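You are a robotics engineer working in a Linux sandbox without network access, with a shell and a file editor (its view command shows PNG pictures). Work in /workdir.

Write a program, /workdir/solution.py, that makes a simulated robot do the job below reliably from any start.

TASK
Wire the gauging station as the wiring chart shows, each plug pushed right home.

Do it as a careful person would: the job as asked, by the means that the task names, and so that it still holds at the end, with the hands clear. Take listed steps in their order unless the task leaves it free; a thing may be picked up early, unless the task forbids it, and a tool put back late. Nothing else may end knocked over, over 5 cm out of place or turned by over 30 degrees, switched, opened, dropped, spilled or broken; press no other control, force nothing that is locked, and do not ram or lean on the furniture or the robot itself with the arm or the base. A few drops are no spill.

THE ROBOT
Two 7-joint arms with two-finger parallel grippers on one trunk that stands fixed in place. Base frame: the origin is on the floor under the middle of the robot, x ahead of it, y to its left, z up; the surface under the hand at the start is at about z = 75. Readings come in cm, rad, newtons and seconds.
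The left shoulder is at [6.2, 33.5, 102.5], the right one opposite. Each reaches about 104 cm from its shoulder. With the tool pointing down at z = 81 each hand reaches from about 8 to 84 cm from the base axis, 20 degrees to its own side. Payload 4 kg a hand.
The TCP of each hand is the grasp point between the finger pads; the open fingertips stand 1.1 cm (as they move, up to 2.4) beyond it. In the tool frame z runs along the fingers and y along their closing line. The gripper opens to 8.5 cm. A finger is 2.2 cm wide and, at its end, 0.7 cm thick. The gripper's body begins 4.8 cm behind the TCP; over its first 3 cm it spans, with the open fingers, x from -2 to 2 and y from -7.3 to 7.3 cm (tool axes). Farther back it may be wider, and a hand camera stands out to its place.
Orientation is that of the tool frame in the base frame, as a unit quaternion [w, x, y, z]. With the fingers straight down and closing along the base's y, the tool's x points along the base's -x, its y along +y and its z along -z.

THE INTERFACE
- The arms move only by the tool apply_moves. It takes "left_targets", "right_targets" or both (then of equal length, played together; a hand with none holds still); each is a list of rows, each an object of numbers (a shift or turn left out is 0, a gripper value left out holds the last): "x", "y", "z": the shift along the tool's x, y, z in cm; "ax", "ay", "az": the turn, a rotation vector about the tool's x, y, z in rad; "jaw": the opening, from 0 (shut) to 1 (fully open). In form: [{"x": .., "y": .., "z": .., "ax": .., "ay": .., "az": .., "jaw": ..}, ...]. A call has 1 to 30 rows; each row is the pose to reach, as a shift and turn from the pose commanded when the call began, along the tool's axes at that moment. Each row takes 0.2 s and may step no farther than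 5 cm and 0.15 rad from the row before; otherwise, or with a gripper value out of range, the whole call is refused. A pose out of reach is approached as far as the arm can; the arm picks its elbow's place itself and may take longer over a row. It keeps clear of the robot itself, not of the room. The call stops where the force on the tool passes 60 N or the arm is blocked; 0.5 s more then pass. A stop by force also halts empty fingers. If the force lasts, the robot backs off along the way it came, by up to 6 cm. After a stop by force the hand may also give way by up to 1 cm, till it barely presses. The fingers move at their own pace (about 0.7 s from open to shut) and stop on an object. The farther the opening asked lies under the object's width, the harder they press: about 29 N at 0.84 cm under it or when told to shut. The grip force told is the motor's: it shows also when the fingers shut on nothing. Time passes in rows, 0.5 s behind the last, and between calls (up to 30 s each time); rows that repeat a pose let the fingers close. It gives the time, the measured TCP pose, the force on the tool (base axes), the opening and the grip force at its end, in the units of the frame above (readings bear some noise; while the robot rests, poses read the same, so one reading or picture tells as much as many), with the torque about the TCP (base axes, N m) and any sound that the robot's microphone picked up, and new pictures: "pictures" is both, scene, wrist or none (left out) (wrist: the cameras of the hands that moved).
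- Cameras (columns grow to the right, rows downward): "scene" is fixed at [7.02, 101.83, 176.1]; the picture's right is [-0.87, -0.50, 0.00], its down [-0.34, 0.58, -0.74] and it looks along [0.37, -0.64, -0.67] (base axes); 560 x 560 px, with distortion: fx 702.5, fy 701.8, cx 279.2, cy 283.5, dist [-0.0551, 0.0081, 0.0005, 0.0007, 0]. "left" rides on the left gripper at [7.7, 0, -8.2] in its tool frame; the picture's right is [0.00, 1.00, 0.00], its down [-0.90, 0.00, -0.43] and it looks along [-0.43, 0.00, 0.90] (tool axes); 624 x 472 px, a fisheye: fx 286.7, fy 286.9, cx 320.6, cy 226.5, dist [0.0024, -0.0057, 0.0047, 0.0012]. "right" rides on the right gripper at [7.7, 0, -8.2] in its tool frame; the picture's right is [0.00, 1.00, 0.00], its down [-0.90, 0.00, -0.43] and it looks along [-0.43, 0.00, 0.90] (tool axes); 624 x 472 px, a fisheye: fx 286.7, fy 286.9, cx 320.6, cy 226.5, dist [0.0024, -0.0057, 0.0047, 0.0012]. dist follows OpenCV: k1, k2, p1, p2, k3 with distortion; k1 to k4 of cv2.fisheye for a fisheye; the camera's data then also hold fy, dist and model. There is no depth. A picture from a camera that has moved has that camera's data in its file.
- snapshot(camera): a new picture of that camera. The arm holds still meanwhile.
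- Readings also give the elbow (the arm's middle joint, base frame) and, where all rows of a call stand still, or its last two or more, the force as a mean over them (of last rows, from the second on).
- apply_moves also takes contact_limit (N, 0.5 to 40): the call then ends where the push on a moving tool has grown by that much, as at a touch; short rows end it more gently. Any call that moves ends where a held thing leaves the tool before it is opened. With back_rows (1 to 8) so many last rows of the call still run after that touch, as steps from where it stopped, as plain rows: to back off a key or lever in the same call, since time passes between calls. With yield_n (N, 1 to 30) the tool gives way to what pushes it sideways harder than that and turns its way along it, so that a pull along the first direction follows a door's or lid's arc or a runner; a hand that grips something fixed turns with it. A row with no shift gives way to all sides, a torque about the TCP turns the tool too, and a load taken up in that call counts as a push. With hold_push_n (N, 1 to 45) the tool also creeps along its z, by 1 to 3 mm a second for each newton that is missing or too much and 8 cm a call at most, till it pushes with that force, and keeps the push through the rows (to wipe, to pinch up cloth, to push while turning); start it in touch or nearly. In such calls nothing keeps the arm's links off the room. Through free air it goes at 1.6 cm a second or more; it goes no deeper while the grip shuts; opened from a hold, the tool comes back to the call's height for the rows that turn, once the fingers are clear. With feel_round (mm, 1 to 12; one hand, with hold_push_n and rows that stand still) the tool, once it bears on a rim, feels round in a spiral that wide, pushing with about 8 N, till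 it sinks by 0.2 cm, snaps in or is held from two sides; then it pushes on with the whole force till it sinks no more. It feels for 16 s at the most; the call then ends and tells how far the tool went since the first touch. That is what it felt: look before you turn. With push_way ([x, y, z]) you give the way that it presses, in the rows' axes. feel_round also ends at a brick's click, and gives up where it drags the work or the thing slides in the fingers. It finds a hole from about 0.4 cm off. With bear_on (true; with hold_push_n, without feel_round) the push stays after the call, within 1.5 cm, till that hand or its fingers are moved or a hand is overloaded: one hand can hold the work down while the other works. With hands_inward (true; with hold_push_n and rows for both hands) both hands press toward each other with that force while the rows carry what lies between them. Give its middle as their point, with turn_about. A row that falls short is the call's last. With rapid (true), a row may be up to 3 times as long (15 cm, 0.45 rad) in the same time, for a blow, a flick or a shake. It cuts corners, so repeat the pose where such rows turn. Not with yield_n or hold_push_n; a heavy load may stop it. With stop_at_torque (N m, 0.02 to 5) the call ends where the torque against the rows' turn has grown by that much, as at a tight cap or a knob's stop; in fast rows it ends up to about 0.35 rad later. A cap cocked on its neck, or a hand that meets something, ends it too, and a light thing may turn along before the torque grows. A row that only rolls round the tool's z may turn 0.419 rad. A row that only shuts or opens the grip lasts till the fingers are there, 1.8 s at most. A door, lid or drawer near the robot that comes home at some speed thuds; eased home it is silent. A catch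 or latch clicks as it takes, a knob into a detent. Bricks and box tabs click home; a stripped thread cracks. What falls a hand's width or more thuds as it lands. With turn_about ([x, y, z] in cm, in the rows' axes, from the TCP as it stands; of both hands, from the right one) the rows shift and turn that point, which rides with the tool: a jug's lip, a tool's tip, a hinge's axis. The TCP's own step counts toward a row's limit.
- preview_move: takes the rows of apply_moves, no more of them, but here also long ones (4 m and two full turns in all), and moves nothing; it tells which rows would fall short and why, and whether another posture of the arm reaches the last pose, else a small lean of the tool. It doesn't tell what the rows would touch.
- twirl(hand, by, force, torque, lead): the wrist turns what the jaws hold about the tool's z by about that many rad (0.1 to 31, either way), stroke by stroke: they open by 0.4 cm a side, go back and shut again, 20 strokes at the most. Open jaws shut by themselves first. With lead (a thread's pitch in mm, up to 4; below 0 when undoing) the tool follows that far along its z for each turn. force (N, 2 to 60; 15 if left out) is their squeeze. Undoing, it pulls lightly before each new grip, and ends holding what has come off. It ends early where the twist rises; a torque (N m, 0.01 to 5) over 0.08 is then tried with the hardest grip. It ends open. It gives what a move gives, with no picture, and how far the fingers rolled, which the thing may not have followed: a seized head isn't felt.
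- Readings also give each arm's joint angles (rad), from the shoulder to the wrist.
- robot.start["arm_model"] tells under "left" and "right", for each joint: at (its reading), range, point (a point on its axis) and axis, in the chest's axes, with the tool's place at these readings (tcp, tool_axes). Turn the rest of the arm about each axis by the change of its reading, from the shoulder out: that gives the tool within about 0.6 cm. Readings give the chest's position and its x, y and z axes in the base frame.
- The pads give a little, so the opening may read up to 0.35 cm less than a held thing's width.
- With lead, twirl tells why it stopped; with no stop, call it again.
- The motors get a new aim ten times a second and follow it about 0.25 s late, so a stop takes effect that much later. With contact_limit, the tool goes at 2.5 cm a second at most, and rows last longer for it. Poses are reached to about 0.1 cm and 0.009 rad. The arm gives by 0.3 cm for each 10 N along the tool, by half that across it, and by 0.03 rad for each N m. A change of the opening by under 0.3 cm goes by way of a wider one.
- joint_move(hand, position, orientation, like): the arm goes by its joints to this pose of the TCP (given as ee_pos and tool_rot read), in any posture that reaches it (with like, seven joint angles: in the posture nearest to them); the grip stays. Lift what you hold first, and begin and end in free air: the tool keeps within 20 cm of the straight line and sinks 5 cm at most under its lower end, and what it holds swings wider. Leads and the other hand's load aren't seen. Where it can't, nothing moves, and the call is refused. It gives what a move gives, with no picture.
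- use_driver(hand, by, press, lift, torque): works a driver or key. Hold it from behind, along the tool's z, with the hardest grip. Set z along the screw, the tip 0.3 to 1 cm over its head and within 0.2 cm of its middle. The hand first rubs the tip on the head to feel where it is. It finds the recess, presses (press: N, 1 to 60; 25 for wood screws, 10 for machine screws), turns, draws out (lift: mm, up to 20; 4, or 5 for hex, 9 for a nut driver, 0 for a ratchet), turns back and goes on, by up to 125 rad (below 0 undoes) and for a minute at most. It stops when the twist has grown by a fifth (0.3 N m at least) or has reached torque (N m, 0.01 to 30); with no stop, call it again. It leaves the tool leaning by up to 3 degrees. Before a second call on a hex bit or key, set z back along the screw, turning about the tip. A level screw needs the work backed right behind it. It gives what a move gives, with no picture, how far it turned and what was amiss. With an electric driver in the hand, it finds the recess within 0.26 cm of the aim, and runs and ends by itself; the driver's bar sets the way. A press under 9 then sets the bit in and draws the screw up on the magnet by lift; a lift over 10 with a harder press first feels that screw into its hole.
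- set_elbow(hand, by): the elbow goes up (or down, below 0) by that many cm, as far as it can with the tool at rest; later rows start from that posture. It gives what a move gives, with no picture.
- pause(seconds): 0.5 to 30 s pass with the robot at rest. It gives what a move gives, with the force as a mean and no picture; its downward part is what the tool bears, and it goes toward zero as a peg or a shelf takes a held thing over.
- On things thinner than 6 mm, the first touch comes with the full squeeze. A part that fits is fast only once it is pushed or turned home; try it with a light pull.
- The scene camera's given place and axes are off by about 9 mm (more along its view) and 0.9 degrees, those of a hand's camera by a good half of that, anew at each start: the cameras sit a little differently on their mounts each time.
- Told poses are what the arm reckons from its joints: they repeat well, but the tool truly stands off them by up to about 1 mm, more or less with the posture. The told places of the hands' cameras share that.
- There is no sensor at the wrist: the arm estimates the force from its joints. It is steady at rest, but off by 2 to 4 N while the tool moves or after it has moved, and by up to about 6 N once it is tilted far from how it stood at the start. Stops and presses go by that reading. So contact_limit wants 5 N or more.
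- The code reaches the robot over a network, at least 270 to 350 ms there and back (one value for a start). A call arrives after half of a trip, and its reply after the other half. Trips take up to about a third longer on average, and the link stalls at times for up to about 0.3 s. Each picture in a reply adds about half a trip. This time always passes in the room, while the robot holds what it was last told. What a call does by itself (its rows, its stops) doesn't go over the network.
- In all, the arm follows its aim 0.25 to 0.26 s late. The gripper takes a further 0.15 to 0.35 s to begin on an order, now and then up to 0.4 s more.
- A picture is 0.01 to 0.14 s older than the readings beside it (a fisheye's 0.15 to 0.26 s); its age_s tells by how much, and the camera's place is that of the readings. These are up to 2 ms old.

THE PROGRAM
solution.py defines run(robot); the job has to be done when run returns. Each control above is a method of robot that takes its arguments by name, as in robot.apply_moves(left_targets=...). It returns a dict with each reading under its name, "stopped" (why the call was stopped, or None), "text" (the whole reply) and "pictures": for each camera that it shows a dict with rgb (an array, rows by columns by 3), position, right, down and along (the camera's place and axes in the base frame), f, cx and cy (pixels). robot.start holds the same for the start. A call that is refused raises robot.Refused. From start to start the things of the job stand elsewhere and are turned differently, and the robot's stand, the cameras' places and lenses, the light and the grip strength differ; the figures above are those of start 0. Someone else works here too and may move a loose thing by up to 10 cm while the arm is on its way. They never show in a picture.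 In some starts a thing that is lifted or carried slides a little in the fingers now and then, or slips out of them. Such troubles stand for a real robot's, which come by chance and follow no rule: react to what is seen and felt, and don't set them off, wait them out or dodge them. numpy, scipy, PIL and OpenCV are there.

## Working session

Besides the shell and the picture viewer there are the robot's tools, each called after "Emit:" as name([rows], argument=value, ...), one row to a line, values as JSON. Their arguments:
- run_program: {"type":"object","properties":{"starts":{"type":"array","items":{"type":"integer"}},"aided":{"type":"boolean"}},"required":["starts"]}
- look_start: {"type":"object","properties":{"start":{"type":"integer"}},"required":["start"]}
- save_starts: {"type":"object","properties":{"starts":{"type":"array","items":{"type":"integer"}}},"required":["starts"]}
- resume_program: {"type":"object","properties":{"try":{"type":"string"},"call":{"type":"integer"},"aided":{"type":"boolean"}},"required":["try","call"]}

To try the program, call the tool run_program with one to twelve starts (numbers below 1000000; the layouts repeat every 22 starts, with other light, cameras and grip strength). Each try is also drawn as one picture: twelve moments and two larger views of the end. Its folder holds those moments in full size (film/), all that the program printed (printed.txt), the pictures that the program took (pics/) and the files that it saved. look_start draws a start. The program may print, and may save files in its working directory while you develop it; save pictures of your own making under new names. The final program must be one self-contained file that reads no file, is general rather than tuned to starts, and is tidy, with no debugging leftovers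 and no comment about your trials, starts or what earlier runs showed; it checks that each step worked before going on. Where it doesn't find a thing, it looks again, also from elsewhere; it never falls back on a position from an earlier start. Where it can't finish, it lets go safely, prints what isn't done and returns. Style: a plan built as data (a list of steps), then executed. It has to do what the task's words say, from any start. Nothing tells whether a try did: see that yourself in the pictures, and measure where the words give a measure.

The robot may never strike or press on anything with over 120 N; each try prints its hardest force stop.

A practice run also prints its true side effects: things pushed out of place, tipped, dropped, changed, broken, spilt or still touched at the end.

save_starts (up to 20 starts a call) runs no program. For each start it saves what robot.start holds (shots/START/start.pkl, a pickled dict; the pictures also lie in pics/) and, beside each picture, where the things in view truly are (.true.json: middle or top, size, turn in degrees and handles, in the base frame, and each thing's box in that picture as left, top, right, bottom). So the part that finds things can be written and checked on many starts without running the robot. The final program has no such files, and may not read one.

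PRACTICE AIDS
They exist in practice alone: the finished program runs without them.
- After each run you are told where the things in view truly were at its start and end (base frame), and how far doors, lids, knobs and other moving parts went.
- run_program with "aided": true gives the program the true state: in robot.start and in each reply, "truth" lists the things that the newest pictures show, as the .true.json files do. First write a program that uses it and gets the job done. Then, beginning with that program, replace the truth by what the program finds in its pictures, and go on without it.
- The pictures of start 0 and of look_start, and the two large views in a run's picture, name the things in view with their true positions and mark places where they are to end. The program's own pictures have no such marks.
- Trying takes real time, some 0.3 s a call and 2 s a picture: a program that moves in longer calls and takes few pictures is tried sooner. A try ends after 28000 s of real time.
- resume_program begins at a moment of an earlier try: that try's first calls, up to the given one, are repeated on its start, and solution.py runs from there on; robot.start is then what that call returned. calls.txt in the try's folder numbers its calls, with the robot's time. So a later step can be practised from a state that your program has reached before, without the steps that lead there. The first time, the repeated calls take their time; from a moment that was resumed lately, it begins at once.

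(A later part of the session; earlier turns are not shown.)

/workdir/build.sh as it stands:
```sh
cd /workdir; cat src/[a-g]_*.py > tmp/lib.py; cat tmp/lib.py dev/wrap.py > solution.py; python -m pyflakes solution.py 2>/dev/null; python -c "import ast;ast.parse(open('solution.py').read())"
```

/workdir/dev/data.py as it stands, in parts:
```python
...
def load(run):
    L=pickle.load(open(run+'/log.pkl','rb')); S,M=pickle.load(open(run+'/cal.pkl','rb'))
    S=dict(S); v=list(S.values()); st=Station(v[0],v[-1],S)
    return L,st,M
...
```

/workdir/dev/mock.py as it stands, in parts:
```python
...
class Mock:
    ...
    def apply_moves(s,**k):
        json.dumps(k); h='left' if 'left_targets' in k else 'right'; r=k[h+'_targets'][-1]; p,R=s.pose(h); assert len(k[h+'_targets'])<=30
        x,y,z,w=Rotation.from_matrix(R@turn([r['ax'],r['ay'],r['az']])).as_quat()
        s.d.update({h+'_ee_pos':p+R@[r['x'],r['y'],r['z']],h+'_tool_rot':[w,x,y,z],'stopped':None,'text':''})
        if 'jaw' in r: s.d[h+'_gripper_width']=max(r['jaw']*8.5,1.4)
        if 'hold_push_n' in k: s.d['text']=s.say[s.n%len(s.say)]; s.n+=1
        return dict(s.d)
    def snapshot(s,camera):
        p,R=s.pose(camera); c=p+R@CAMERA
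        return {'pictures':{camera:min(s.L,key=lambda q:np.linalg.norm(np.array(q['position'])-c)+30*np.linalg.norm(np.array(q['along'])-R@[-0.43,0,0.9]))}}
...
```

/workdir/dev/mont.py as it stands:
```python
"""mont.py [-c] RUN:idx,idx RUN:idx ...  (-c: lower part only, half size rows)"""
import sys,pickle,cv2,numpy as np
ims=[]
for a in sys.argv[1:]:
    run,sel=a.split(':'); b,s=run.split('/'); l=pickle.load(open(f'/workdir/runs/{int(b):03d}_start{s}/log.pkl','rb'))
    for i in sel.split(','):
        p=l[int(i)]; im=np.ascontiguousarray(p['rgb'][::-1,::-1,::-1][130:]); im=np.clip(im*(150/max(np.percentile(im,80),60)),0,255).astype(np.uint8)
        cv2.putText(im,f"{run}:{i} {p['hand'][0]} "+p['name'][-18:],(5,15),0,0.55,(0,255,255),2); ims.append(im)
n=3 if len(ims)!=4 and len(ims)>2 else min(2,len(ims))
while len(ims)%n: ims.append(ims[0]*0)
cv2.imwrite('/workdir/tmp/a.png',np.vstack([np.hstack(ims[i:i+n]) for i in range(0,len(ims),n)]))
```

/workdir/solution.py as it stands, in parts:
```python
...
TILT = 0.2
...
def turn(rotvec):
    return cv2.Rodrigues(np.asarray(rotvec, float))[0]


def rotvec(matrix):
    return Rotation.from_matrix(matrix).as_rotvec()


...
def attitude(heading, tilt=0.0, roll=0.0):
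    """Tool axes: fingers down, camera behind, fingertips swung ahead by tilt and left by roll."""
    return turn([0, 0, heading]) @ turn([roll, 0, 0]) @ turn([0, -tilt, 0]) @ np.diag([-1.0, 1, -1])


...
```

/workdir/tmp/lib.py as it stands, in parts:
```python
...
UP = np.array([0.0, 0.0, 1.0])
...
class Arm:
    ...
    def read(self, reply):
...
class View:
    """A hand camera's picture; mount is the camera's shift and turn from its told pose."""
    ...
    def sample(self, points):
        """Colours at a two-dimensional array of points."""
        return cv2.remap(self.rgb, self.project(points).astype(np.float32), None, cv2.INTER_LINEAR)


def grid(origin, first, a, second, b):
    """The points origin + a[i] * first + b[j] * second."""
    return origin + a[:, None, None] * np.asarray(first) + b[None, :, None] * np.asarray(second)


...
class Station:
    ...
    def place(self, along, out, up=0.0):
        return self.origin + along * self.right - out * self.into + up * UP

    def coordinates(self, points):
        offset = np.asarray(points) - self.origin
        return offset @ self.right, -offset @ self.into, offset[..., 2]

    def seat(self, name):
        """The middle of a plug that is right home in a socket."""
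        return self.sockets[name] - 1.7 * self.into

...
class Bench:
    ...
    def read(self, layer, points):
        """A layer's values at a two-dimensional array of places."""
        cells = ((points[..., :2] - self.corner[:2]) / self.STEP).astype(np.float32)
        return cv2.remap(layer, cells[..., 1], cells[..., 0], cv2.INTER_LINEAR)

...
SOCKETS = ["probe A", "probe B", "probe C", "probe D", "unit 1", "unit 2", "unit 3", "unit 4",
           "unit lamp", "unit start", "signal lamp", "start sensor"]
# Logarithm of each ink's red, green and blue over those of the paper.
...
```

View /workdir/tmp/a.png

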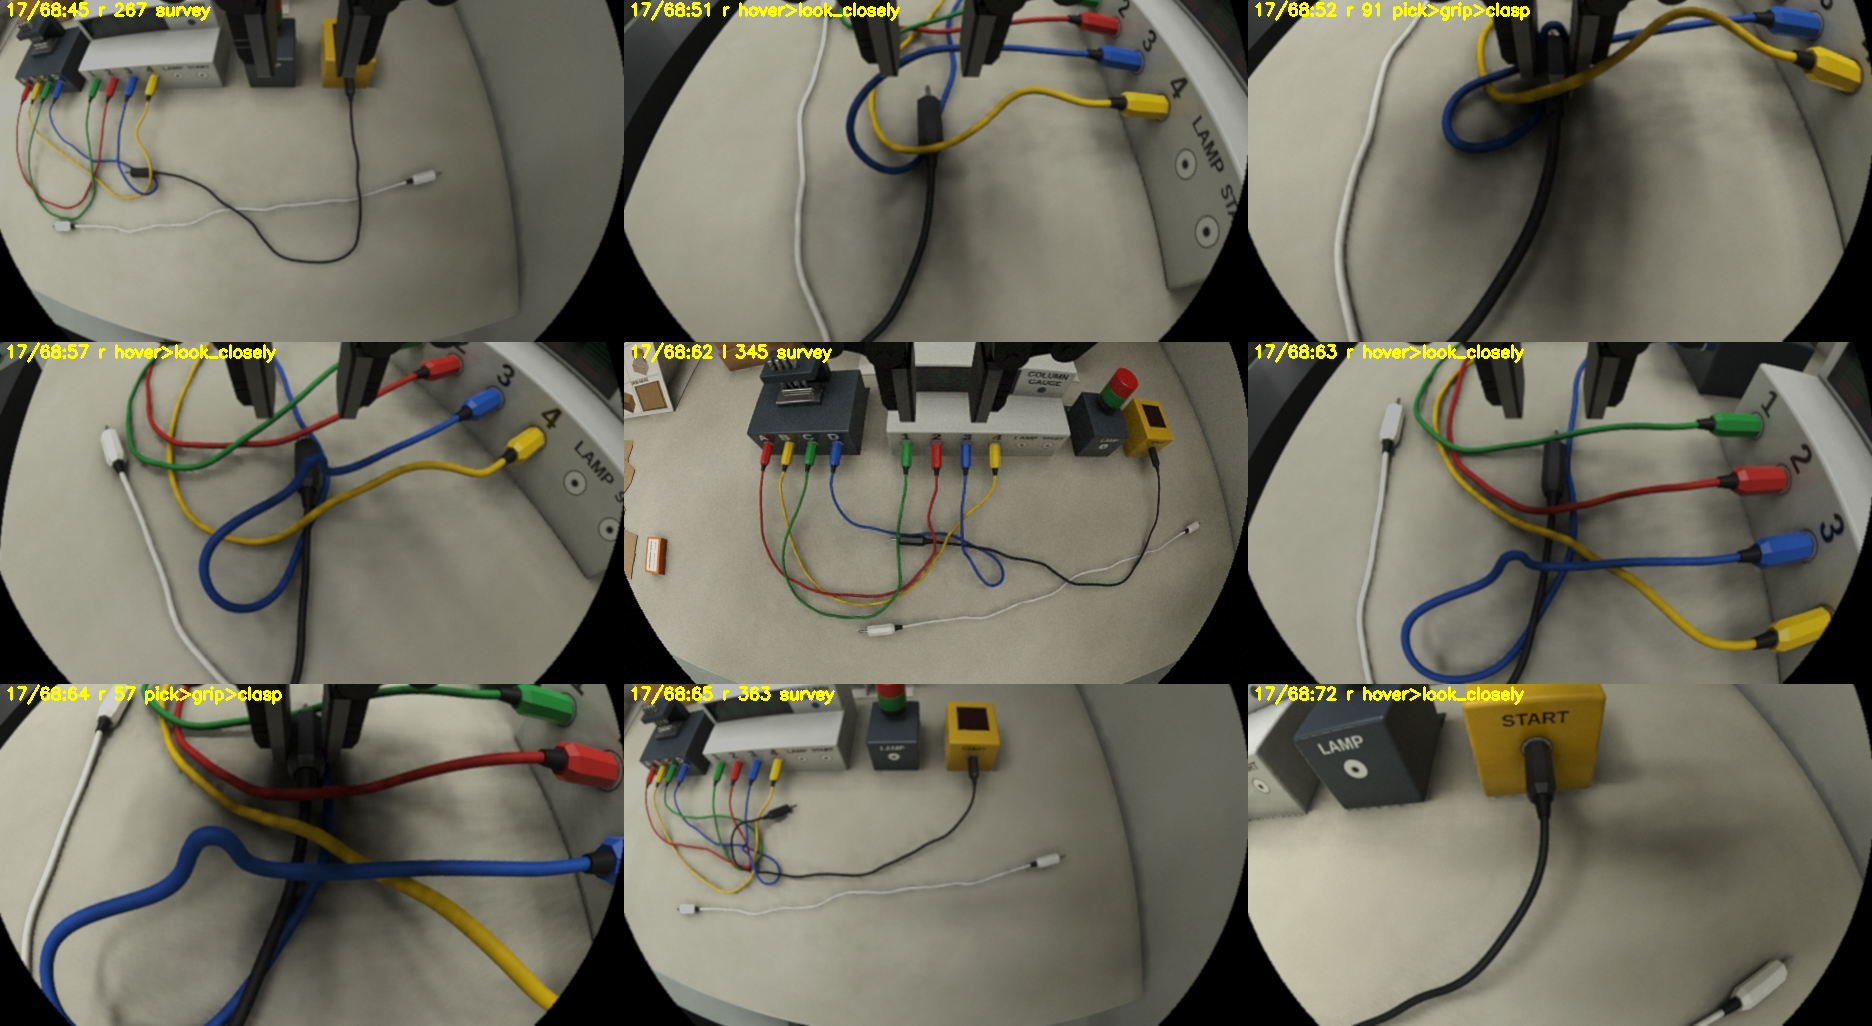

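```bash
cd /workdir && grep -n "heard" runs/017_start73/trace.txt | grep -v "heard: snap'" | cut -c1-330; echo ---; for s in 72 82 67 69 74 76 77 80 81 84; do grep -n "heard" runs/017_start$s/trace.txt | grep -v "heard: snap'" | cut -c1-260 | sed "s/^/$s /"; done; python dev/mont.py 17/73:31,32,35,41,48,49,56,68,69
```

```text
463:374 889.8 apply right [ 40.5  -39.42  96.59] F [-0.4  0.4 -1.4] w 0.0 lean 0.47 ey -20 tow ['heard: thud', 'stopped in row 6 (right hand): the held thing left the tool; the commanded pose is now the measured one']
---
67 202:163 379.5 apply right [60.69  0.95 80.96] F [-0.5  1.2  0.4] w 1.41 lean 0.49 ey -6 pull_free>unplug ['heard: pop']
67 417:336 848.8 apply right [ 60.72 -31.94  81.01] F [-1.6 -0.4  1. ] w 1.41 lean 0.30 ey -25 pull_free>unplug ['heard: pop']
```

View /workdir/tmp/a.png

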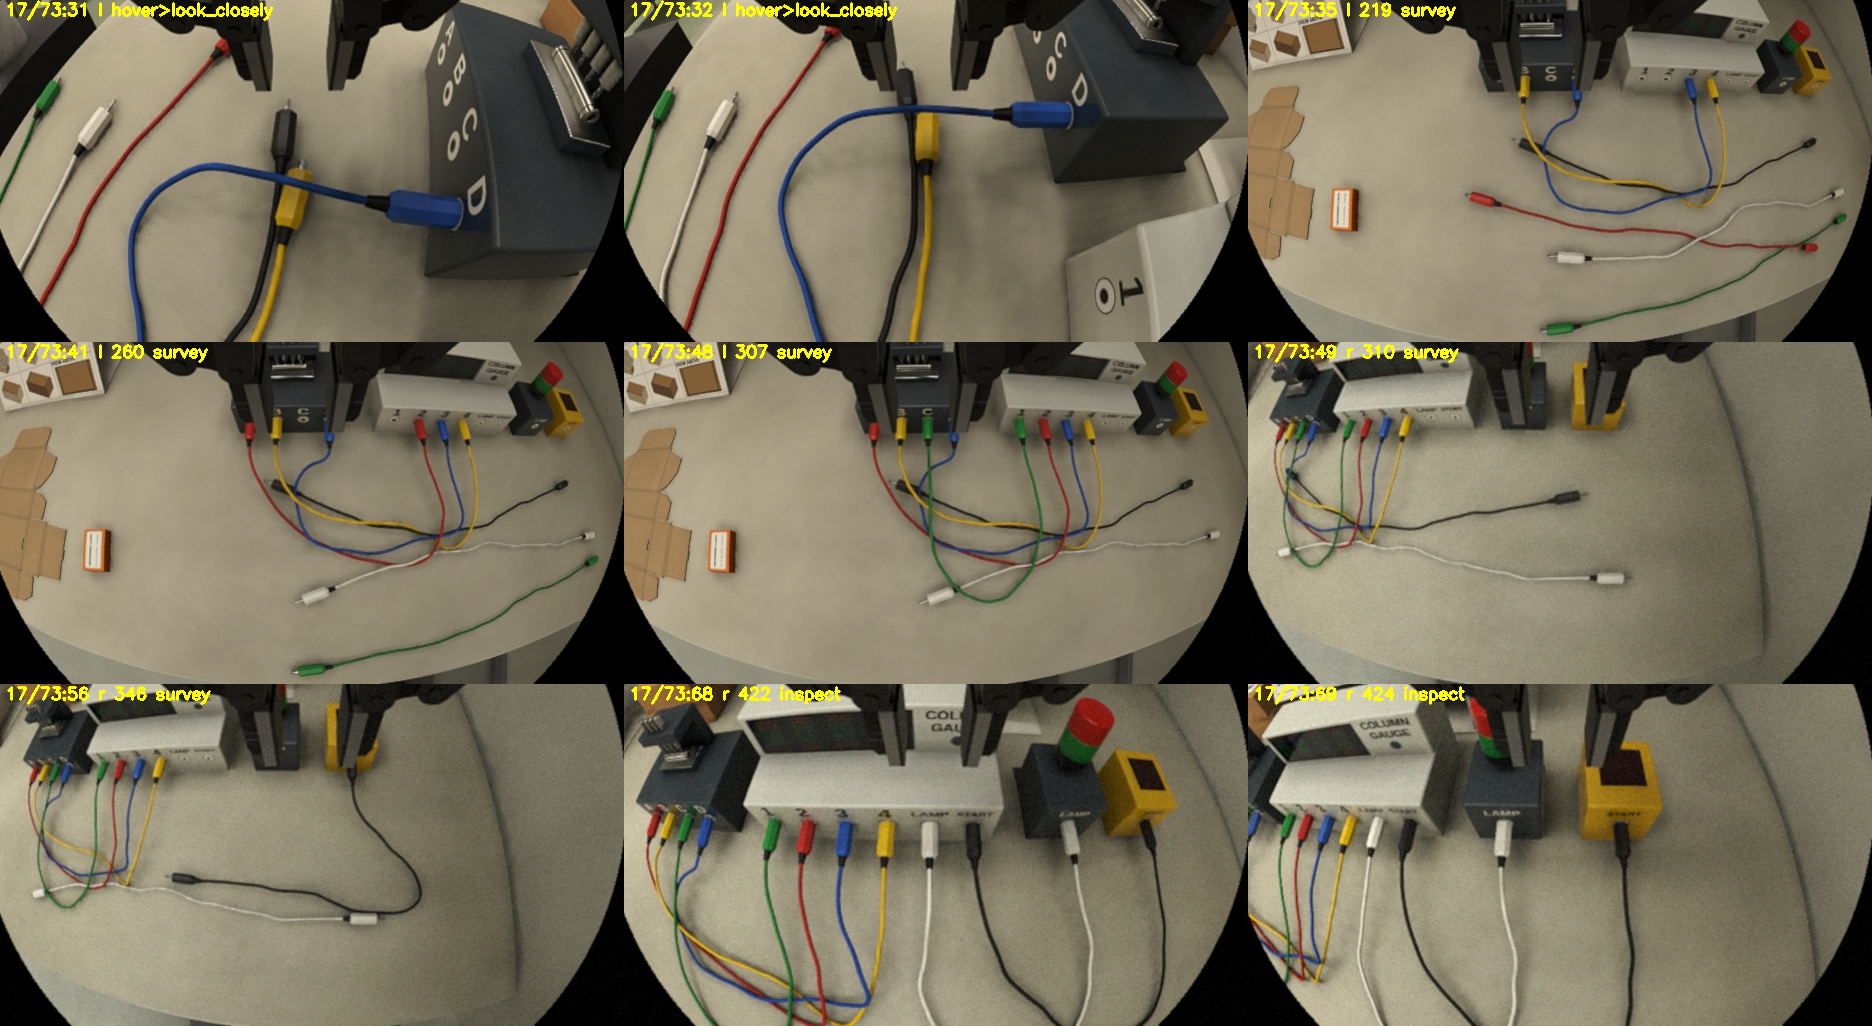

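```bash
cd /workdir && cat > tmp/t31.py <<'E'
exec(open('/workdir/dev/data.py').read())
ims=[]
for run in ('017_start73','017_start72'):
    L,st,M=load('runs/'+run)
    idx=[i for i,p in enumerate(L) if 'inspect' in p['name']][-4:]
    for i in idx:
        p=L[i]
        if p['hand']!='left': continue
        v=View(p,M[p['hand']])
        pts=grid(st.place(0,0,4),-st.into,np.arange(-1.5,6,0.025),st.right,np.arange(-2,36,0.025))
        ims.append(np.clip(v.sample(pts)*1.2,0,255).astype(np.uint8)[...,::-1])
        print(run,i,np.array(st.coordinates(v.pos)))
cv2.imwrite('tmp/a.png',np.vstack(ims))
E
python tmp/t31.py; sed -n 195,262p runs/017_start73/trace.txt | cut -c1-210
```

```text
017_start73 70 [ 6.33 11.99 28.77]
017_start73 71 [26.28 11.99 28.79]
017_start72 51 [ 6.32 11.61 27.18]
017_start72 52 [26.26 11.54 27.12]
158 364.1 apply right [ 50.27 -25.05  77.68] F [1.  0.3 0.6] w 1.79 lean 0.56 ey -11 pick>grip>clasp 
## clasp 1.79 False
159 366.1 apply right [ 50.27 -25.05  77.68] F [ 1.2 -0.5  0.4] w 2.64 lean 0.56 ey -11 pick>grip 
160 367.7 apply right [ 50.3  -24.98  83.69] F [ 1.  -0.9 -0.8] w 2.64 lean 0.58 ey -12 pick>grip 
161 368.6 apply right [ 49.4  -28.06  84.02] F [-1.4  0.4 -1. ] w 2.64 lean 0.55 ey -13 pick>comb 
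162 369.6 apply right [ 49.42 -28.11  81.01] F [-0.9  0.2 -0.2] w 2.64 lean 0.56 ey -13 pick>comb>lower 
163 371.4 apply right [ 49.4  -28.12  78.75] F [-0.8  0.9  1.3] w 2.64 lean 0.56 ey -12 pick>comb>lower 
164 373.6 apply right [ 49.38 -28.1   77.99] F [ 0.5 -0.2  1.6] w 2.64 lean 0.56 ey -12 pick>comb>lower 
## comb -1 0.0
165 377.4 apply right [ 51.35 -21.15  77.99] F [ 0.3 -0.1  0.4] w 2.64 lean 0.58 ey -9 pick>comb 
166 378.5 apply right [ 51.35 -21.13  83.96] F [-0.2  1.3 -1.5] w 2.64 lean 0.59 ey -10 pick>comb 
167 380.1 apply right [ 50.31 -25.04  83.73] F [ 0.2  0.4 -1.6] w 2.64 lean 0.56 ey -12 pick>hover 
168 pic 29 right pick>hover>look_closely
## hover yellow (array([-0.27,  0.13,  0.  ]), 0.03, 0.97)
169 382.0 apply right [ 50.02 -24.95  82.7 ] F [ 0.8 -0.5  1.2] w 2.64 lean 0.56 ey -12 pick>grip 
170 383.0 apply right [ 49.99 -24.9   80.69] F [ 0.1  0.4 -0.4] w 2.64 lean 0.56 ey -11 pick>grip>lower 
171 384.8 apply right [ 49.94 -24.92  78.46] F [-0.6 -0.5  0.4] w 2.64 lean 0.56 ey -11 pick>grip>lower 
172 386.9 apply right [ 50.01 -24.92  77.66] F [-0.5  0.6  0.3] w 2.64 lean 0.56 ey -11 pick>grip>lower 
## grip False 0.0 0.15 0.0
173 389.1 apply right [ 50.01 -24.92  77.68] F [0.5 0.1 1.1] w 1.41 lean 0.56 ey -11 pick>grip>clasp 
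174 pic 30 right pick>grip>clasp
## clasp 1.41 True
175 391.9 apply right [ 50.06 -24.88  91.01] F [-1.   0.3 -2.2] w 1.41 lean 0.56 ey -13 pick 
176 396.5 joint right [58.94  1.97 90.96] F [-2.1 -0.2 -0.9] w 1.41 lean 0.32 ey -10 insert>travel 
177 397.9 apply right [61.96  1.92 86.41] F [-0.7 -2.3  0.6] w 1.41 lean 0.49 ey -7 insert 
178 400.9 apply right [61.99  2.   80.98] F [-0.3 -1.1  0.2] w 1.41 lean 0.50 ey -6 insert 
179 406.0 apply right [64.67  2.06 81.05] F [ 0.2  0.7 -2.1] w 1.41 lean 0.53 ey -7 insert ['the right tool went since the first touch: [0.9, 0.05, 0.06]', 'heard: snap', 'stopped in row 3 (right hand): it sank
## insert unit 4 True [0.4  0.04 0.05]
180 408.0 apply right [64.67  2.06 81.05] F [ 0.4 -1.3 -0.5] w 2.48 lean 0.53 ey -7 insert>release 
181 409.4 apply right [64.67  2.1  85.02] F [-0.9 -0.1 -1.1] w 2.48 lean 0.54 ey -7 insert>release 
182 410.6 apply right [64.68  2.08 90.98] F [ 1.4  0.2 -1.5] w 2.48 lean 0.55 ey -8 insert>release>rise 
## yellow probe B [array([6.62, 8.49, 1.81, 0.89])]
183 415.6 joint right [ 42.04 -34.98 107.97] F [ 1.7  0.  -0.7] w 2.48 lean 0.37 ey -22 pick>call_up>go_home>travel 
184 423.9 joint left [58.2  27.97 90.99] F [ 1.   1.1 -0.2] w 2.48 lean 0.31 ey 34 pick>hover>go_above>travel 
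185 426.0 apply left [58.18 27.89 83.74] F [ 1.5 -0.7 -0.2] w 2.59 lean 0.30 ey 34 pick>hover 
186 pic 31 left pick>hover>look_closely
## hover yellow (array([ 0.5 , -4.12,  0.  ]), -0.2, 0.86)
187 428.9 apply left [58.5  23.78 83.77] F [2.  0.  0.2] w 2.59 lean 0.34 ey 32 pick>hover 
188 pic 32 left pick>hover>look_closely
## hover yellow (array([0.  , 0.06, 0.  ]), 0.0, 0.99)
189 431.4 apply left [58.49 23.88 83.06] F [2.2 1.6 0.9] w 2.59 lean 0.34 ey 32 pick>grip 
190 432.4 apply left [58.57 23.85 81.05] F [0.2 1.5 2.6] w 2.59 lean 0.33 ey 32 pick>grip>lower 
191 434.2 apply left [58.71 23.82 79.18] F [ 4.7 -0.5  5.6] w 2.64 lean 0.33 ey 32 pick>grip>lower 
192 436.3 apply left [58.73 23.79 79.  ] F [2.9 1.  4.8] w 2.64 lean 0.32 ey 32 pick>grip>lower ["stopped in row 7 (left hand): the force on the tool changed by as much as was asked; the commanded pose now lies
193 437.3 apply left [58.64 23.8  79.05] F [3.7 1.2 3. ] w 2.64 lean 0.33 ey 32 pick>grip>lower 
## grip False 0.0 0.45 1.08
194 438.9 apply left [58.64 23.78 79.07] F [3.5 1.3 2.9] w 2.64 lean 0.33 ey 32 pick>grip 
195 440.4 apply left [58.36 23.84 83.89] F [ 0.1  1.7 -1.3] w 2.59 lean 0.33 ey 32 pick>grip 
196 442.2 apply left [58.45 20.7  83.85] F [1.8 1.5 0.1] w 2.59 lean 0.34 ey 30 pick>comb 
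197 443.9 apply left [58.44 20.68 80.91] F [ 2.1  1.7 -0.9] w 2.59 lean 0.34 ey 30 pick>comb>lower 
198 445.7 apply left [58.46 20.73 78.6 ] F [ 1.7 -0.4 -0.1] w 2.59 lean 0.33 ey 29 pick>comb>lower 
199 447.9 apply left [58.4  20.68 77.8 ] F [1.5 0.5 0.1] w 2.59 lean 0.33 ey 29 pick>comb>lower 
## comb 1 0.0
200 451.8 apply left [58.31 27.93 77.85] F [ 0.7  0.3 -0.8] w 2.56 lean 0.32 ey 34 pick>comb 
201 453.0 apply left [58.27 27.88 83.88] F [ 1.8  0.8 -1.5] w 2.59 lean 0.32 ey 34 pick>comb 
202 454.6 apply left [58.38 23.9  83.47] F [ 0.7  1.1 -1.1] w 2.59 lean 0.33 ey 32 pick>hover 
203 pic 33 left pick>hover>look_closely
## hover yellow (array([-0.3 ,  0.12,  0.  ]), -0.03, 0.97)
204 457.1 apply left [58.12 23.98 82.81] F [1.2 0.7 1.6] w 2.59 lean 0.33 ey 32 pick>grip 
205 458.0 apply left [58.07 23.99 80.82] F [1.8 1.3 0.2] w 2.59 lean 0.32 ey 32 pick>grip>lower 
206 459.8 apply left [58.06 23.99 78.66] F [0.3 0.5 0.6] w 2.56 lean 0.32 ey 32 pick>grip>lower 
207 462.7 apply left [58.05 23.99 77.92] F [2.2 1.5 2.6] w 2.56 lean 0.32 ey 31 pick>grip>lower 
## grip False 0.0 0.45 0.0
208 464.7 apply left [57.77 24.01 77.93] F [-1.7  1.9  4.1] w 1.41 lean 0.32 ey 31 pick>grip>clasp 
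209 pic 34 left pick>grip>clasp
## clasp 1.41 True
210 467.5 apply left [58.16 23.98 90.76] F [ 1.6  0.9 -0.8] w 1.41 lean 0.33 ey 32 pick 
211 473.6 joint left [58.99 31.49 90.93] F [ 0.2 -0.5  0.3] w 1.41 lean 0.31 ey 41 insert>travel 
```

View /workdir/tmp/a.png

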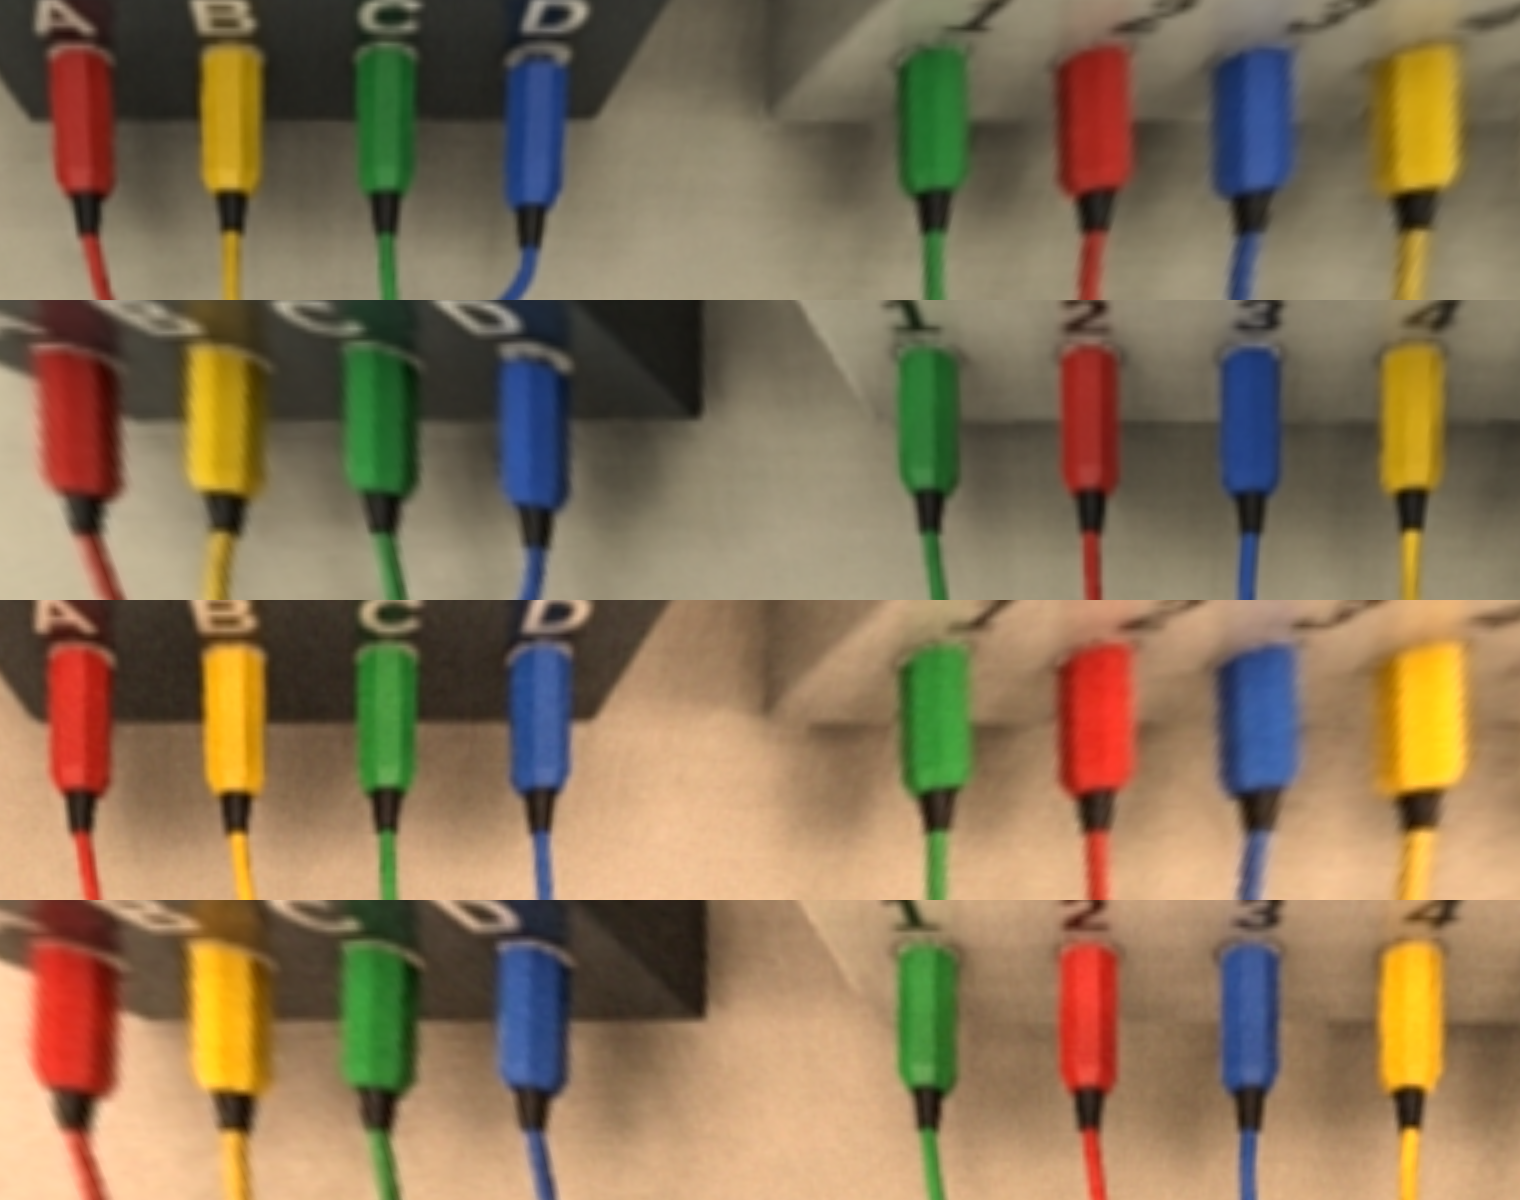

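```bash
cd /workdir && cat > tmp/t32.py <<'E'
exec(open('/workdir/dev/data.py').read())
COL={"probe A":"red","unit 2":"red","probe B":"yellow","unit 4":"yellow","probe C":"green","unit 1":"green","probe D":"blue","unit 3":"blue","signal lamp":"white","unit lamp":"white","start sensor":"black","unit start":"black"}
def edges(view,st,name):
    outs=np.arange(-1.5,5.5,0.025)
    # top of the body
    pts=grid(st.sockets[name]+0.45*UP,-st.into,outs,st.right,np.linspace(-0.25,0.25,5))
    img=np.log(view.sample(pts)+6)
    prof=ndimage.gaussian_filter1d(img.mean(1),2.5,axis=0)
    g=np.linalg.norm(np.gradient(prof,axis=0),axis=1)/0.025
    def first(lo,hi,rev):
        m=(outs>lo)&(outs<hi); o=outs[m]; gg=g[m]
        if rev: o=o[::-1]; gg=gg[::-1]
        pk=[i for i in range(1,len(o)-1) if gg[i]>=gg[i-1] and gg[i]>=gg[i+1] and gg[i]>0.6*gg.max()]
        return (o[pk[0]],gg[pk[0]]) if pk else (np.nan,0)
    return first(-0.6,1.2,True)+first(2.9,4.6,False)
rows=[]
for run in sorted(glob.glob('runs/01[3-7]_start*')):
    try: L,st,M=load(run)
    except Exception: continue
    idx=[i for i,p in enumerate(L) if 'inspect' in p['name']][-4:]
    if len(idx)<4: continue
    views=[View(L[i],M[L[i]['hand']]) for i in idx]
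    r=[]
    for n in SOCKETS:
        v=min(views,key=lambda v:np.linalg.norm(v.pos-st.seat(n)))
        r.append(edges(v,st,n))
    r=np.array(r); rows.append(r)
    print(run[5:].ljust(12),'F',r[:,0],'T',r[:,2])
R=np.array(rows); print(np.nanmedian(R,0).T)
pickle.dump(R,open('tmp/edges.pkl','wb'))
E
python tmp/t32.py
```

```text
013_start1   F [-0.23 -0.2  -0.23 -0.23 -0.03 -0.05 -0.38 -0.5  -0.03  0.05 -0.2  -0.03] T [3.37 3.45 3.37 3.42 3.37 3.42 3.45 3.5  3.55 3.4  3.5  3.4 ]
013_start11  F [-0.2  -0.15 -0.18 -0.18 -0.43 -0.4  -0.43 -0.13 -0.1  -0.03 -0.18 -0.  ] T [3.4  3.45 3.4  3.4  3.4  3.37 3.4  3.4  3.47 3.35 3.47 3.32]
013_start2   F [-0.23 -0.18 -0.2  -0.2  -0.45  0.02 -0.43 -0.55 -0.1  -0.03 -0.13  0.07] T [3.4  3.42 3.4  3.42 3.37 3.45 3.42 3.5  3.45 3.37 3.52 3.5 ]
014_start22  F [-0.2   0.62 -0.15 -0.15 -0.43 -0.   -0.03 -0.1  -0.1  -0.   -0.2  -0.03] T [3.37 4.05 3.37 3.37 3.4  3.42 3.42 3.5  3.47 3.5  3.47 3.3 ]
014_start25  F [-0.25 -0.2  -0.23 -0.2  -0.38 -0.03  0.02  0.17 -0.05  0.02 -0.2  -0.05] T [3.37 3.4  3.35 3.37 3.42 3.45 3.5  3.45 3.55 3.57 3.45 3.37]
014_start26  F [-0.28  0.65 -0.18  0.1  -0.48 -0.08 -0.03   nan -0.13 -0.   -0.23 -0.05] T [3.37 4.15 3.77 3.77 3.37 3.4  3.47 3.5  3.47 3.32 3.47 3.62]
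014_start27  F [-0.28 -0.23 -0.23 -0.2  -0.45 -0.45 -0.43 -0.13 -0.18 -0.05  0.57 -0.03] T [3.4  3.37 3.32 3.37 3.37 3.37 3.37 3.37 3.4  3.35 3.35 3.37]
014_start29  F [-0.25 -0.23 -0.23 -0.23 -0.38 -0.4  -0.48 -0.53 -0.1  -0.   -0.18 -0.03] T [3.5  3.55 3.37 3.5  3.4  3.5  3.37 3.45 3.45 3.35 3.47 3.37]
014_start30  F [-0.25 -0.18 -0.2  -0.18 -0.08 -0.   -0.48 -0.55 -0.08 -0.03 -0.2  -0.05] T [3.65 3.52 3.4  3.42 3.35 3.57 3.32 3.47 3.52 3.4  3.5  3.32]
014_start32  F [-0.18 -0.15 -0.15  0.1  -0.08  0.05 -0.   -0.45 -0.05  0.07 -0.2  -0.03] T [3.4  3.47 3.42 3.47 3.37 3.42 3.42 3.47 3.55 4.55 3.47 3.3 ]
014_start35  F [-0.23 -0.18 -0.38  0.62 -0.03 -0.   -0.48   nan -0.1  -0.05 -0.2  -0.08] T [3.42 3.45 3.4  2.97 3.32 3.4  3.37 3.4  3.45 3.42 3.4  3.35]
014_start37  F [-0.2  -0.13 -0.15 -0.18 -0.38 -0.4  -0.   -0.53 -0.03  0.05 -0.15  0.05] T [3.47 3.52 3.42 3.45 3.47 3.42 3.42 3.47 3.57 3.7  3.42 3.4 ]
014_start41  F [-0.1  -0.05 -0.08 -0.1  -0.38 -0.35 -0.38   nan -0.1  -0.1  -0.25 -0.1 ] T [3.5  3.52 3.52 3.5  3.52 3.47 3.6  3.42 3.5  3.27 3.35 3.3 ]
014_start42  F [-0.25 -0.23 -0.25 -0.23 -0.38 -0.38 -0.38  0.1  -0.08  0.02 -0.1   0.55] T [3.32 3.42 3.35 3.42 3.27 3.45 3.47 3.57 3.5  3.35 3.45 4.32]
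014_start43  F [ 0.62  0.62  0.62 -0.15  0.27 -0.45 -0.13 -0.13 -0.13 -0.03 -0.18 -0.  ] T [3.9  3.   3.02 3.37 3.8  3.37 3.4  3.4  3.45 3.37 3.5  3.37]
015_start46  F [-0.2   0.65 -0.2   0.62 -0.43 -0.4  -0.4  -0.55 -0.1  -0.03 -0.15 -0.  ] T [3.5  4.52 3.5  4.2  3.42 3.45 3.52 3.4  3.45 3.37 3.5  3.45]
015_start48  F [-0.23 -0.15 -0.18 -0.2  -0.43 -0.43 -0.43   nan -0.18 -0.08 -0.2  -0.  ] T [3.37 3.42 3.37 3.37 3.37 3.37 3.35 3.35 3.4  3.27 3.42 3.37]
015_start49  F [-0.2  -0.13 -0.15 -0.15 -0.4  -0.4  -0.4  -0.08 -0.1  -0.08 -0.23 -0.  ] T [3.52 3.45 3.42 3.4  3.42 3.55 3.37 3.45 3.47 3.35 3.45 3.32]
015_start50  F [-0.2   0.7  -0.18 -0.18  0.12  0.02  0.1  -0.05 -0.1  -0.08 -0.2  -0.03] T [3.77 3.15 3.42 3.47 3.57 3.47 3.82 3.5  3.47 3.35 3.47 3.4 ]
015_start53  F [-0.25 -0.18 -0.23  0.05 -0.03 -0.03  0.02 -0.53 -0.08 -0.03 -0.2   0.02] T [3.4  3.45 3.4  3.4  3.42 3.45 3.42 3.35 3.47 3.35 3.5  3.4 ]
015_start56  F [-0.23 -0.15 -0.13 -0.18 -0.35  0.05 -0.48 -0.1  -0.13 -0.05 -0.2   0.02] T [3.42 3.5  3.42 3.4  3.42 3.5  3.32 3.45 3.42 3.37 3.42 3.42]
015_start60  F [-0.25  0.62 -0.23 -0.23 -0.48 -0.5  -0.45 -0.13 -0.1  -0.   -0.13 -0.03] T [3.4  3.25 3.4  3.45 3.4  3.37 3.37 3.4  3.47 3.32 3.47 3.32]
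015_start61  F [-0.23 -0.13 -0.13 -0.15 -0.43 -0.05 -0.    0.05 -0.1  -0.   -0.18  0.05] T [3.42 3.5  3.4  3.45 3.4  3.42 3.42 3.47 3.47 3.35 3.52 3.32]
015_start64  F [-0.33 -0.28 -0.28 -0.28 -0.4   0.02 -0.03 -0.5  -0.08  0.02 -0.18 -0.05] T [3.25 3.37 3.3  3.35 3.45 3.45 3.45 3.47 3.5  3.42 3.45 3.37]
015_start65  F [-0.2  -0.15 -0.18 -0.15 -0.45 -0.45 -0.1   0.07 -0.13 -0.08 -0.15 -0.  ] T [3.37 3.47 3.4  3.42 3.4  3.4  3.35 3.37 3.4  3.32 3.47 3.32]
016_start46  F [-0.25 -0.2  -0.2  -0.2  -0.45 -0.43 -0.43 -0.55 -0.1   0.35 -0.23  0.62] T [3.42 3.45 3.35 3.5  3.4  3.4  3.47 3.4  3.45 4.02 3.47 4.  ]
016_start56  F [-0.2  -0.18 -0.18 -0.18 -0.43 -0.4   0.02 -0.1  -0.13  0.02 -0.13  0.05] T [3.42 3.45 3.4  3.42 3.42 3.42 3.45 3.42 3.47 3.45 3.55 3.42]
016_start60  F [-0.23 -0.18 -0.2  -0.2  -0.48 -0.5  -0.5  -0.1  -0.1  -0.03 -0.18 -0.  ] T [3.52 3.45 3.4  3.4  3.35 3.32 3.37 3.45 3.47 3.37 3.45 4.52]
017_start67  F [-0.2  -0.13 -0.18 -0.15 -0.1  -0.   -0.4  -0.05 -0.1   0.02 -0.18 -0.  ] T [3.45 3.52 3.47 3.45 3.42 3.42 3.4  3.47 3.5  3.35 3.47 3.27]
017_start68  F [-0.23 -0.18 -0.18 -0.18 -0.43  0.02  0.1   0.15  0.35  0.3   0.6   0.05] T [3.47 3.47 3.4  3.4  3.42 3.5  3.55 3.72 4.5  4.52 3.05 3.37]
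017_start72  F [-0.23 -0.18 -0.2  -0.2  -0.5  -0.5  -0.1  -0.   -0.15 -0.08 -0.3  -0.05] T [3.37 3.47 3.37 3.37 3.32 3.35 3.35 3.35 3.5  3.35 3.45 3.25]
017_start73  F [-0.25 -0.18 -0.05 -0.2  -0.03 -0.1  -0.05  0.05 -0.08 -0.   -0.23 -0.  ] T [3.42 3.42 3.42 3.75 3.4  3.42 3.45 3.45 3.47 3.35 3.47 3.32]
017_start76  F [-0.23 -0.18 -0.38 -0.2  -0.5  -0.08 -0.13 -0.55 -0.08 -0.03 -0.2  -0.08] T [3.4  3.4  3.37 3.4  3.35 3.35 3.35 3.37 3.45 4.52 3.47 3.32]
017_start77  F [-0.2  -0.13 -0.1   0.1  -0.03 -0.   -0.    0.05 -0.08 -0.   -0.2   0.07] T [3.55 3.52 3.45 3.45 3.4  3.42 3.42 3.47 3.52 3.4  3.52  nan]
017_start81  F [-0.23 -0.18 -0.2  -0.2  -0.43  0.02 -0.    0.05 -0.1  -0.05 -0.2   0.02] T [3.45 3.5  3.4  3.42 3.45 3.42 3.37 3.37 3.45 3.37 3.45 3.32]
017_start82  F [-0.25 -0.18 -0.18 -0.2  -0.45 -0.05 -0.13 -0.55 -0.1  -0.   -0.23  0.05] T [3.35 3.42 3.4  3.37 3.37 3.37 3.32 3.47 3.5  3.35 3.47 3.3 ]
[[-0.23 -0.18 -0.18 -0.18 -0.41 -0.08 -0.13 -0.11 -0.1  -0.01 -0.2  -0.  ]
 [ 6.58  5.91  5.19  4.81  4.51  3.41  3.28  2.96  4.    4.64  6.63  4.85]
 [ 3.42  3.45  3.4   3.42  3.4   3.42  3.42  3.45  3.47  3.37  3.47  3.37]
 [ 5.22  9.21  7.03  5.78  6.59  6.26  6.24  9.44 11.61  2.34 10.88  2.07]]
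```

```bash
cd /workdir && ls runs/017_start68 runs/017_start68/film | head -30; cat src/[a-c]_*.py > solution.py; cat >> solution.py <<'E'

def run(robot):
    import pickle
    np.set_printoptions(precision=2, suppress=True)
    pics=[]
    def pose(d):
        w,x,y,z=d['right_tool_rot']; return np.array(d['right_ee_pos']),Rotation.from_quat([x,y,z,w]).as_matrix()
    def shot():
        pics.append((robot.snapshot(camera='right')['pictures']['right']['rgb'],robot.snapshot(camera='scene')['pictures']['scene']['rgb']))
        pickle.dump(pics,open('probe.pkl','wb'))
    d=robot.pause(seconds=0.5); print(d['right_ee_pos'],d['right_wrist_force'],d['right_gripper_width'])
    shot()
    p0,r0=pose(d); p1,r1=np.array([54.1,-16.0,91.0]),attitude(0.0,TILT)
    spin=rotvec(r0.T@r1)
    for i in range(1,9):
        p,r=pose(d); g,gr=p0+(p1-p0)*i/8,r0@turn(spin*i/8)
        v=np.r_[r.T@(g-p),rotvec(r.T@gr)]
        d=robot.apply_moves(right_targets=[dict(zip(("x","y","z","ax","ay","az"),(v*k/3).tolist())) for k in (1,2,3)],contact_limit=12)
        print(i,np.array(d['right_ee_pos']),np.array(d['right_wrist_force']),d['right_gripper_width'],d['stopped'],[l for l in d['text'].split('\n') if 'heard' in l])
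        if i in (2,4,8) or d['stopped']: shot()
        if d['stopped']: break
E
```

```text
runs/017_start68:
cal.pkl
calls.txt
film
film.png
log.pkl
pics
printed.txt
solution.py
trace.txt

runs/017_start68/film:
00_0s.png
01_92s.png
02_211s.png
03_416s.png
04_811s.png
05_1129s.png
06_1548s.png
07_2118s.png
08_2890s.png
09_3382s.png
10_3953s.png
11_4461s.png
```

Emit:
resume_program(try="017_start68", call=358)

```text
start 68: the program ran to its end; ended at 915 s after 15 calls; force stops 0; side effects: none; picture: runs/018_start68/film.png
truly, at the start (base frame, cm): green lead middle [30.6, -10.8, 75.2]; green plug middle [28.9, 16.6, 75.7], turned -36.0 degrees; green plug middle [32.2, -38.2, 75.7], turned -63.0 degrees; white lead middle [42.1, -20.2, 75.2]; white plug middle [37.0, 7.0, 75.7], turned -132.0 degrees; white plug middle [47.2, -47.4, 75.7], turned -20.0 degrees; red lead middle [39.2, 3.4, 75.3]; red plug middle [36.7, 30.8, 75.7], turned -6.0 degrees; red plug middle [41.2, -24.0, 75.7], turned -61.0 degrees; blue lead middle [56.2, -23.0, 75.3]; blue plug middle [54.4, 4.3, 76.1], turned 8.0 degrees; blue plug middle [57.2, -50.4, 75.7], turned -176.0 degrees; black lead middle [55.7, 2.9, 75.3]; black plug middle [53.2, 30.3, 75.7], turned -31.0 degrees; black plug middle [57.2, -24.2, 75.7], turned -13.0 degrees; yellow lead middle [52.6, -11.4, 75.3]
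truly, at the end (base frame, cm): green lead middle [50.8, 3.7, 77.3]; green plug middle [59.7, 17.6, 79.1], turned 142.0 degrees; green plug middle [59.8, 4.0, 78.9], turned 177.0 degrees; white lead middle [42.1, -20.2, 75.2]; white plug middle [37.0, 7.0, 75.7], turned -118.0 degrees; white plug middle [47.2, -47.4, 75.7], turned -35.0 degrees; red lead middle [51.4, 5.8, 78.5]; red plug middle [59.4, 25.2, 79.0], turned -75.0 degrees; red plug middle [59.5, 0.1, 78.9], turned -117.0 degrees; blue lead middle [49.4, -0.4, 77.0]; blue plug middle [59.7, 13.8, 79.0], turned 64.0 degrees; blue plug middle [59.7, -3.9, 79.0], turned 86.0 degrees; black lead middle [47.4, -19.5, 76.7]; black plug middle [55.3, 2.1, 76.5], turned 180.0 degrees; black plug middle [60.0, -37.0, 79.0], turned -98.0 degrees; yellow lead middle [47.6, 5.3, 76.6]
[49.35, 1.5, 90.99] [-0.1, -0.3, -1.1] 1.39
1 [49.91 -0.62 90.99] [ 1.1  0.6 -0.8] 1.39 None []
2 [50.61 -2.86 91.  ] [ 1.3  1.5 -2.5] 1.39 None []
3 [51.07 -5.01 91.01] [ 1.8  4.8 -4.4] 1.39 None []
4 [51.81 -7.06 90.97] [ 3.6  7.7 -3.7] 1.39 None []
5 [52.28 -9.14 90.91] [ 5.  12.  -8.9] 1.39 None []
6 [ 52.83 -11.98  91.21] [ 1.7  1.2 -1.3] 0.0 stopped in row 3 (right hand): the held thing left the tool; the commanded pose is now the measured one ['heard: thud']
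```

```bash
cd /workdir && sh build.sh; python - <<'E'
import pickle,cv2,numpy as np
P=pickle.load(open('/workdir/runs/018_start68/probe.pkl','rb'))
top=np.hstack([cv2.resize(a[::-1,::-1,::-1],(480,363)) for a,b in P])
bot=np.hstack([cv2.resize(b[130:370,130:370,::-1],(480,480),interpolation=cv2.INTER_CUBIC) for a,b in P])
cv2.imwrite('/workdir/tmp/a.png',np.vstack([top,bot]))
E
```

```text
(no output)
```

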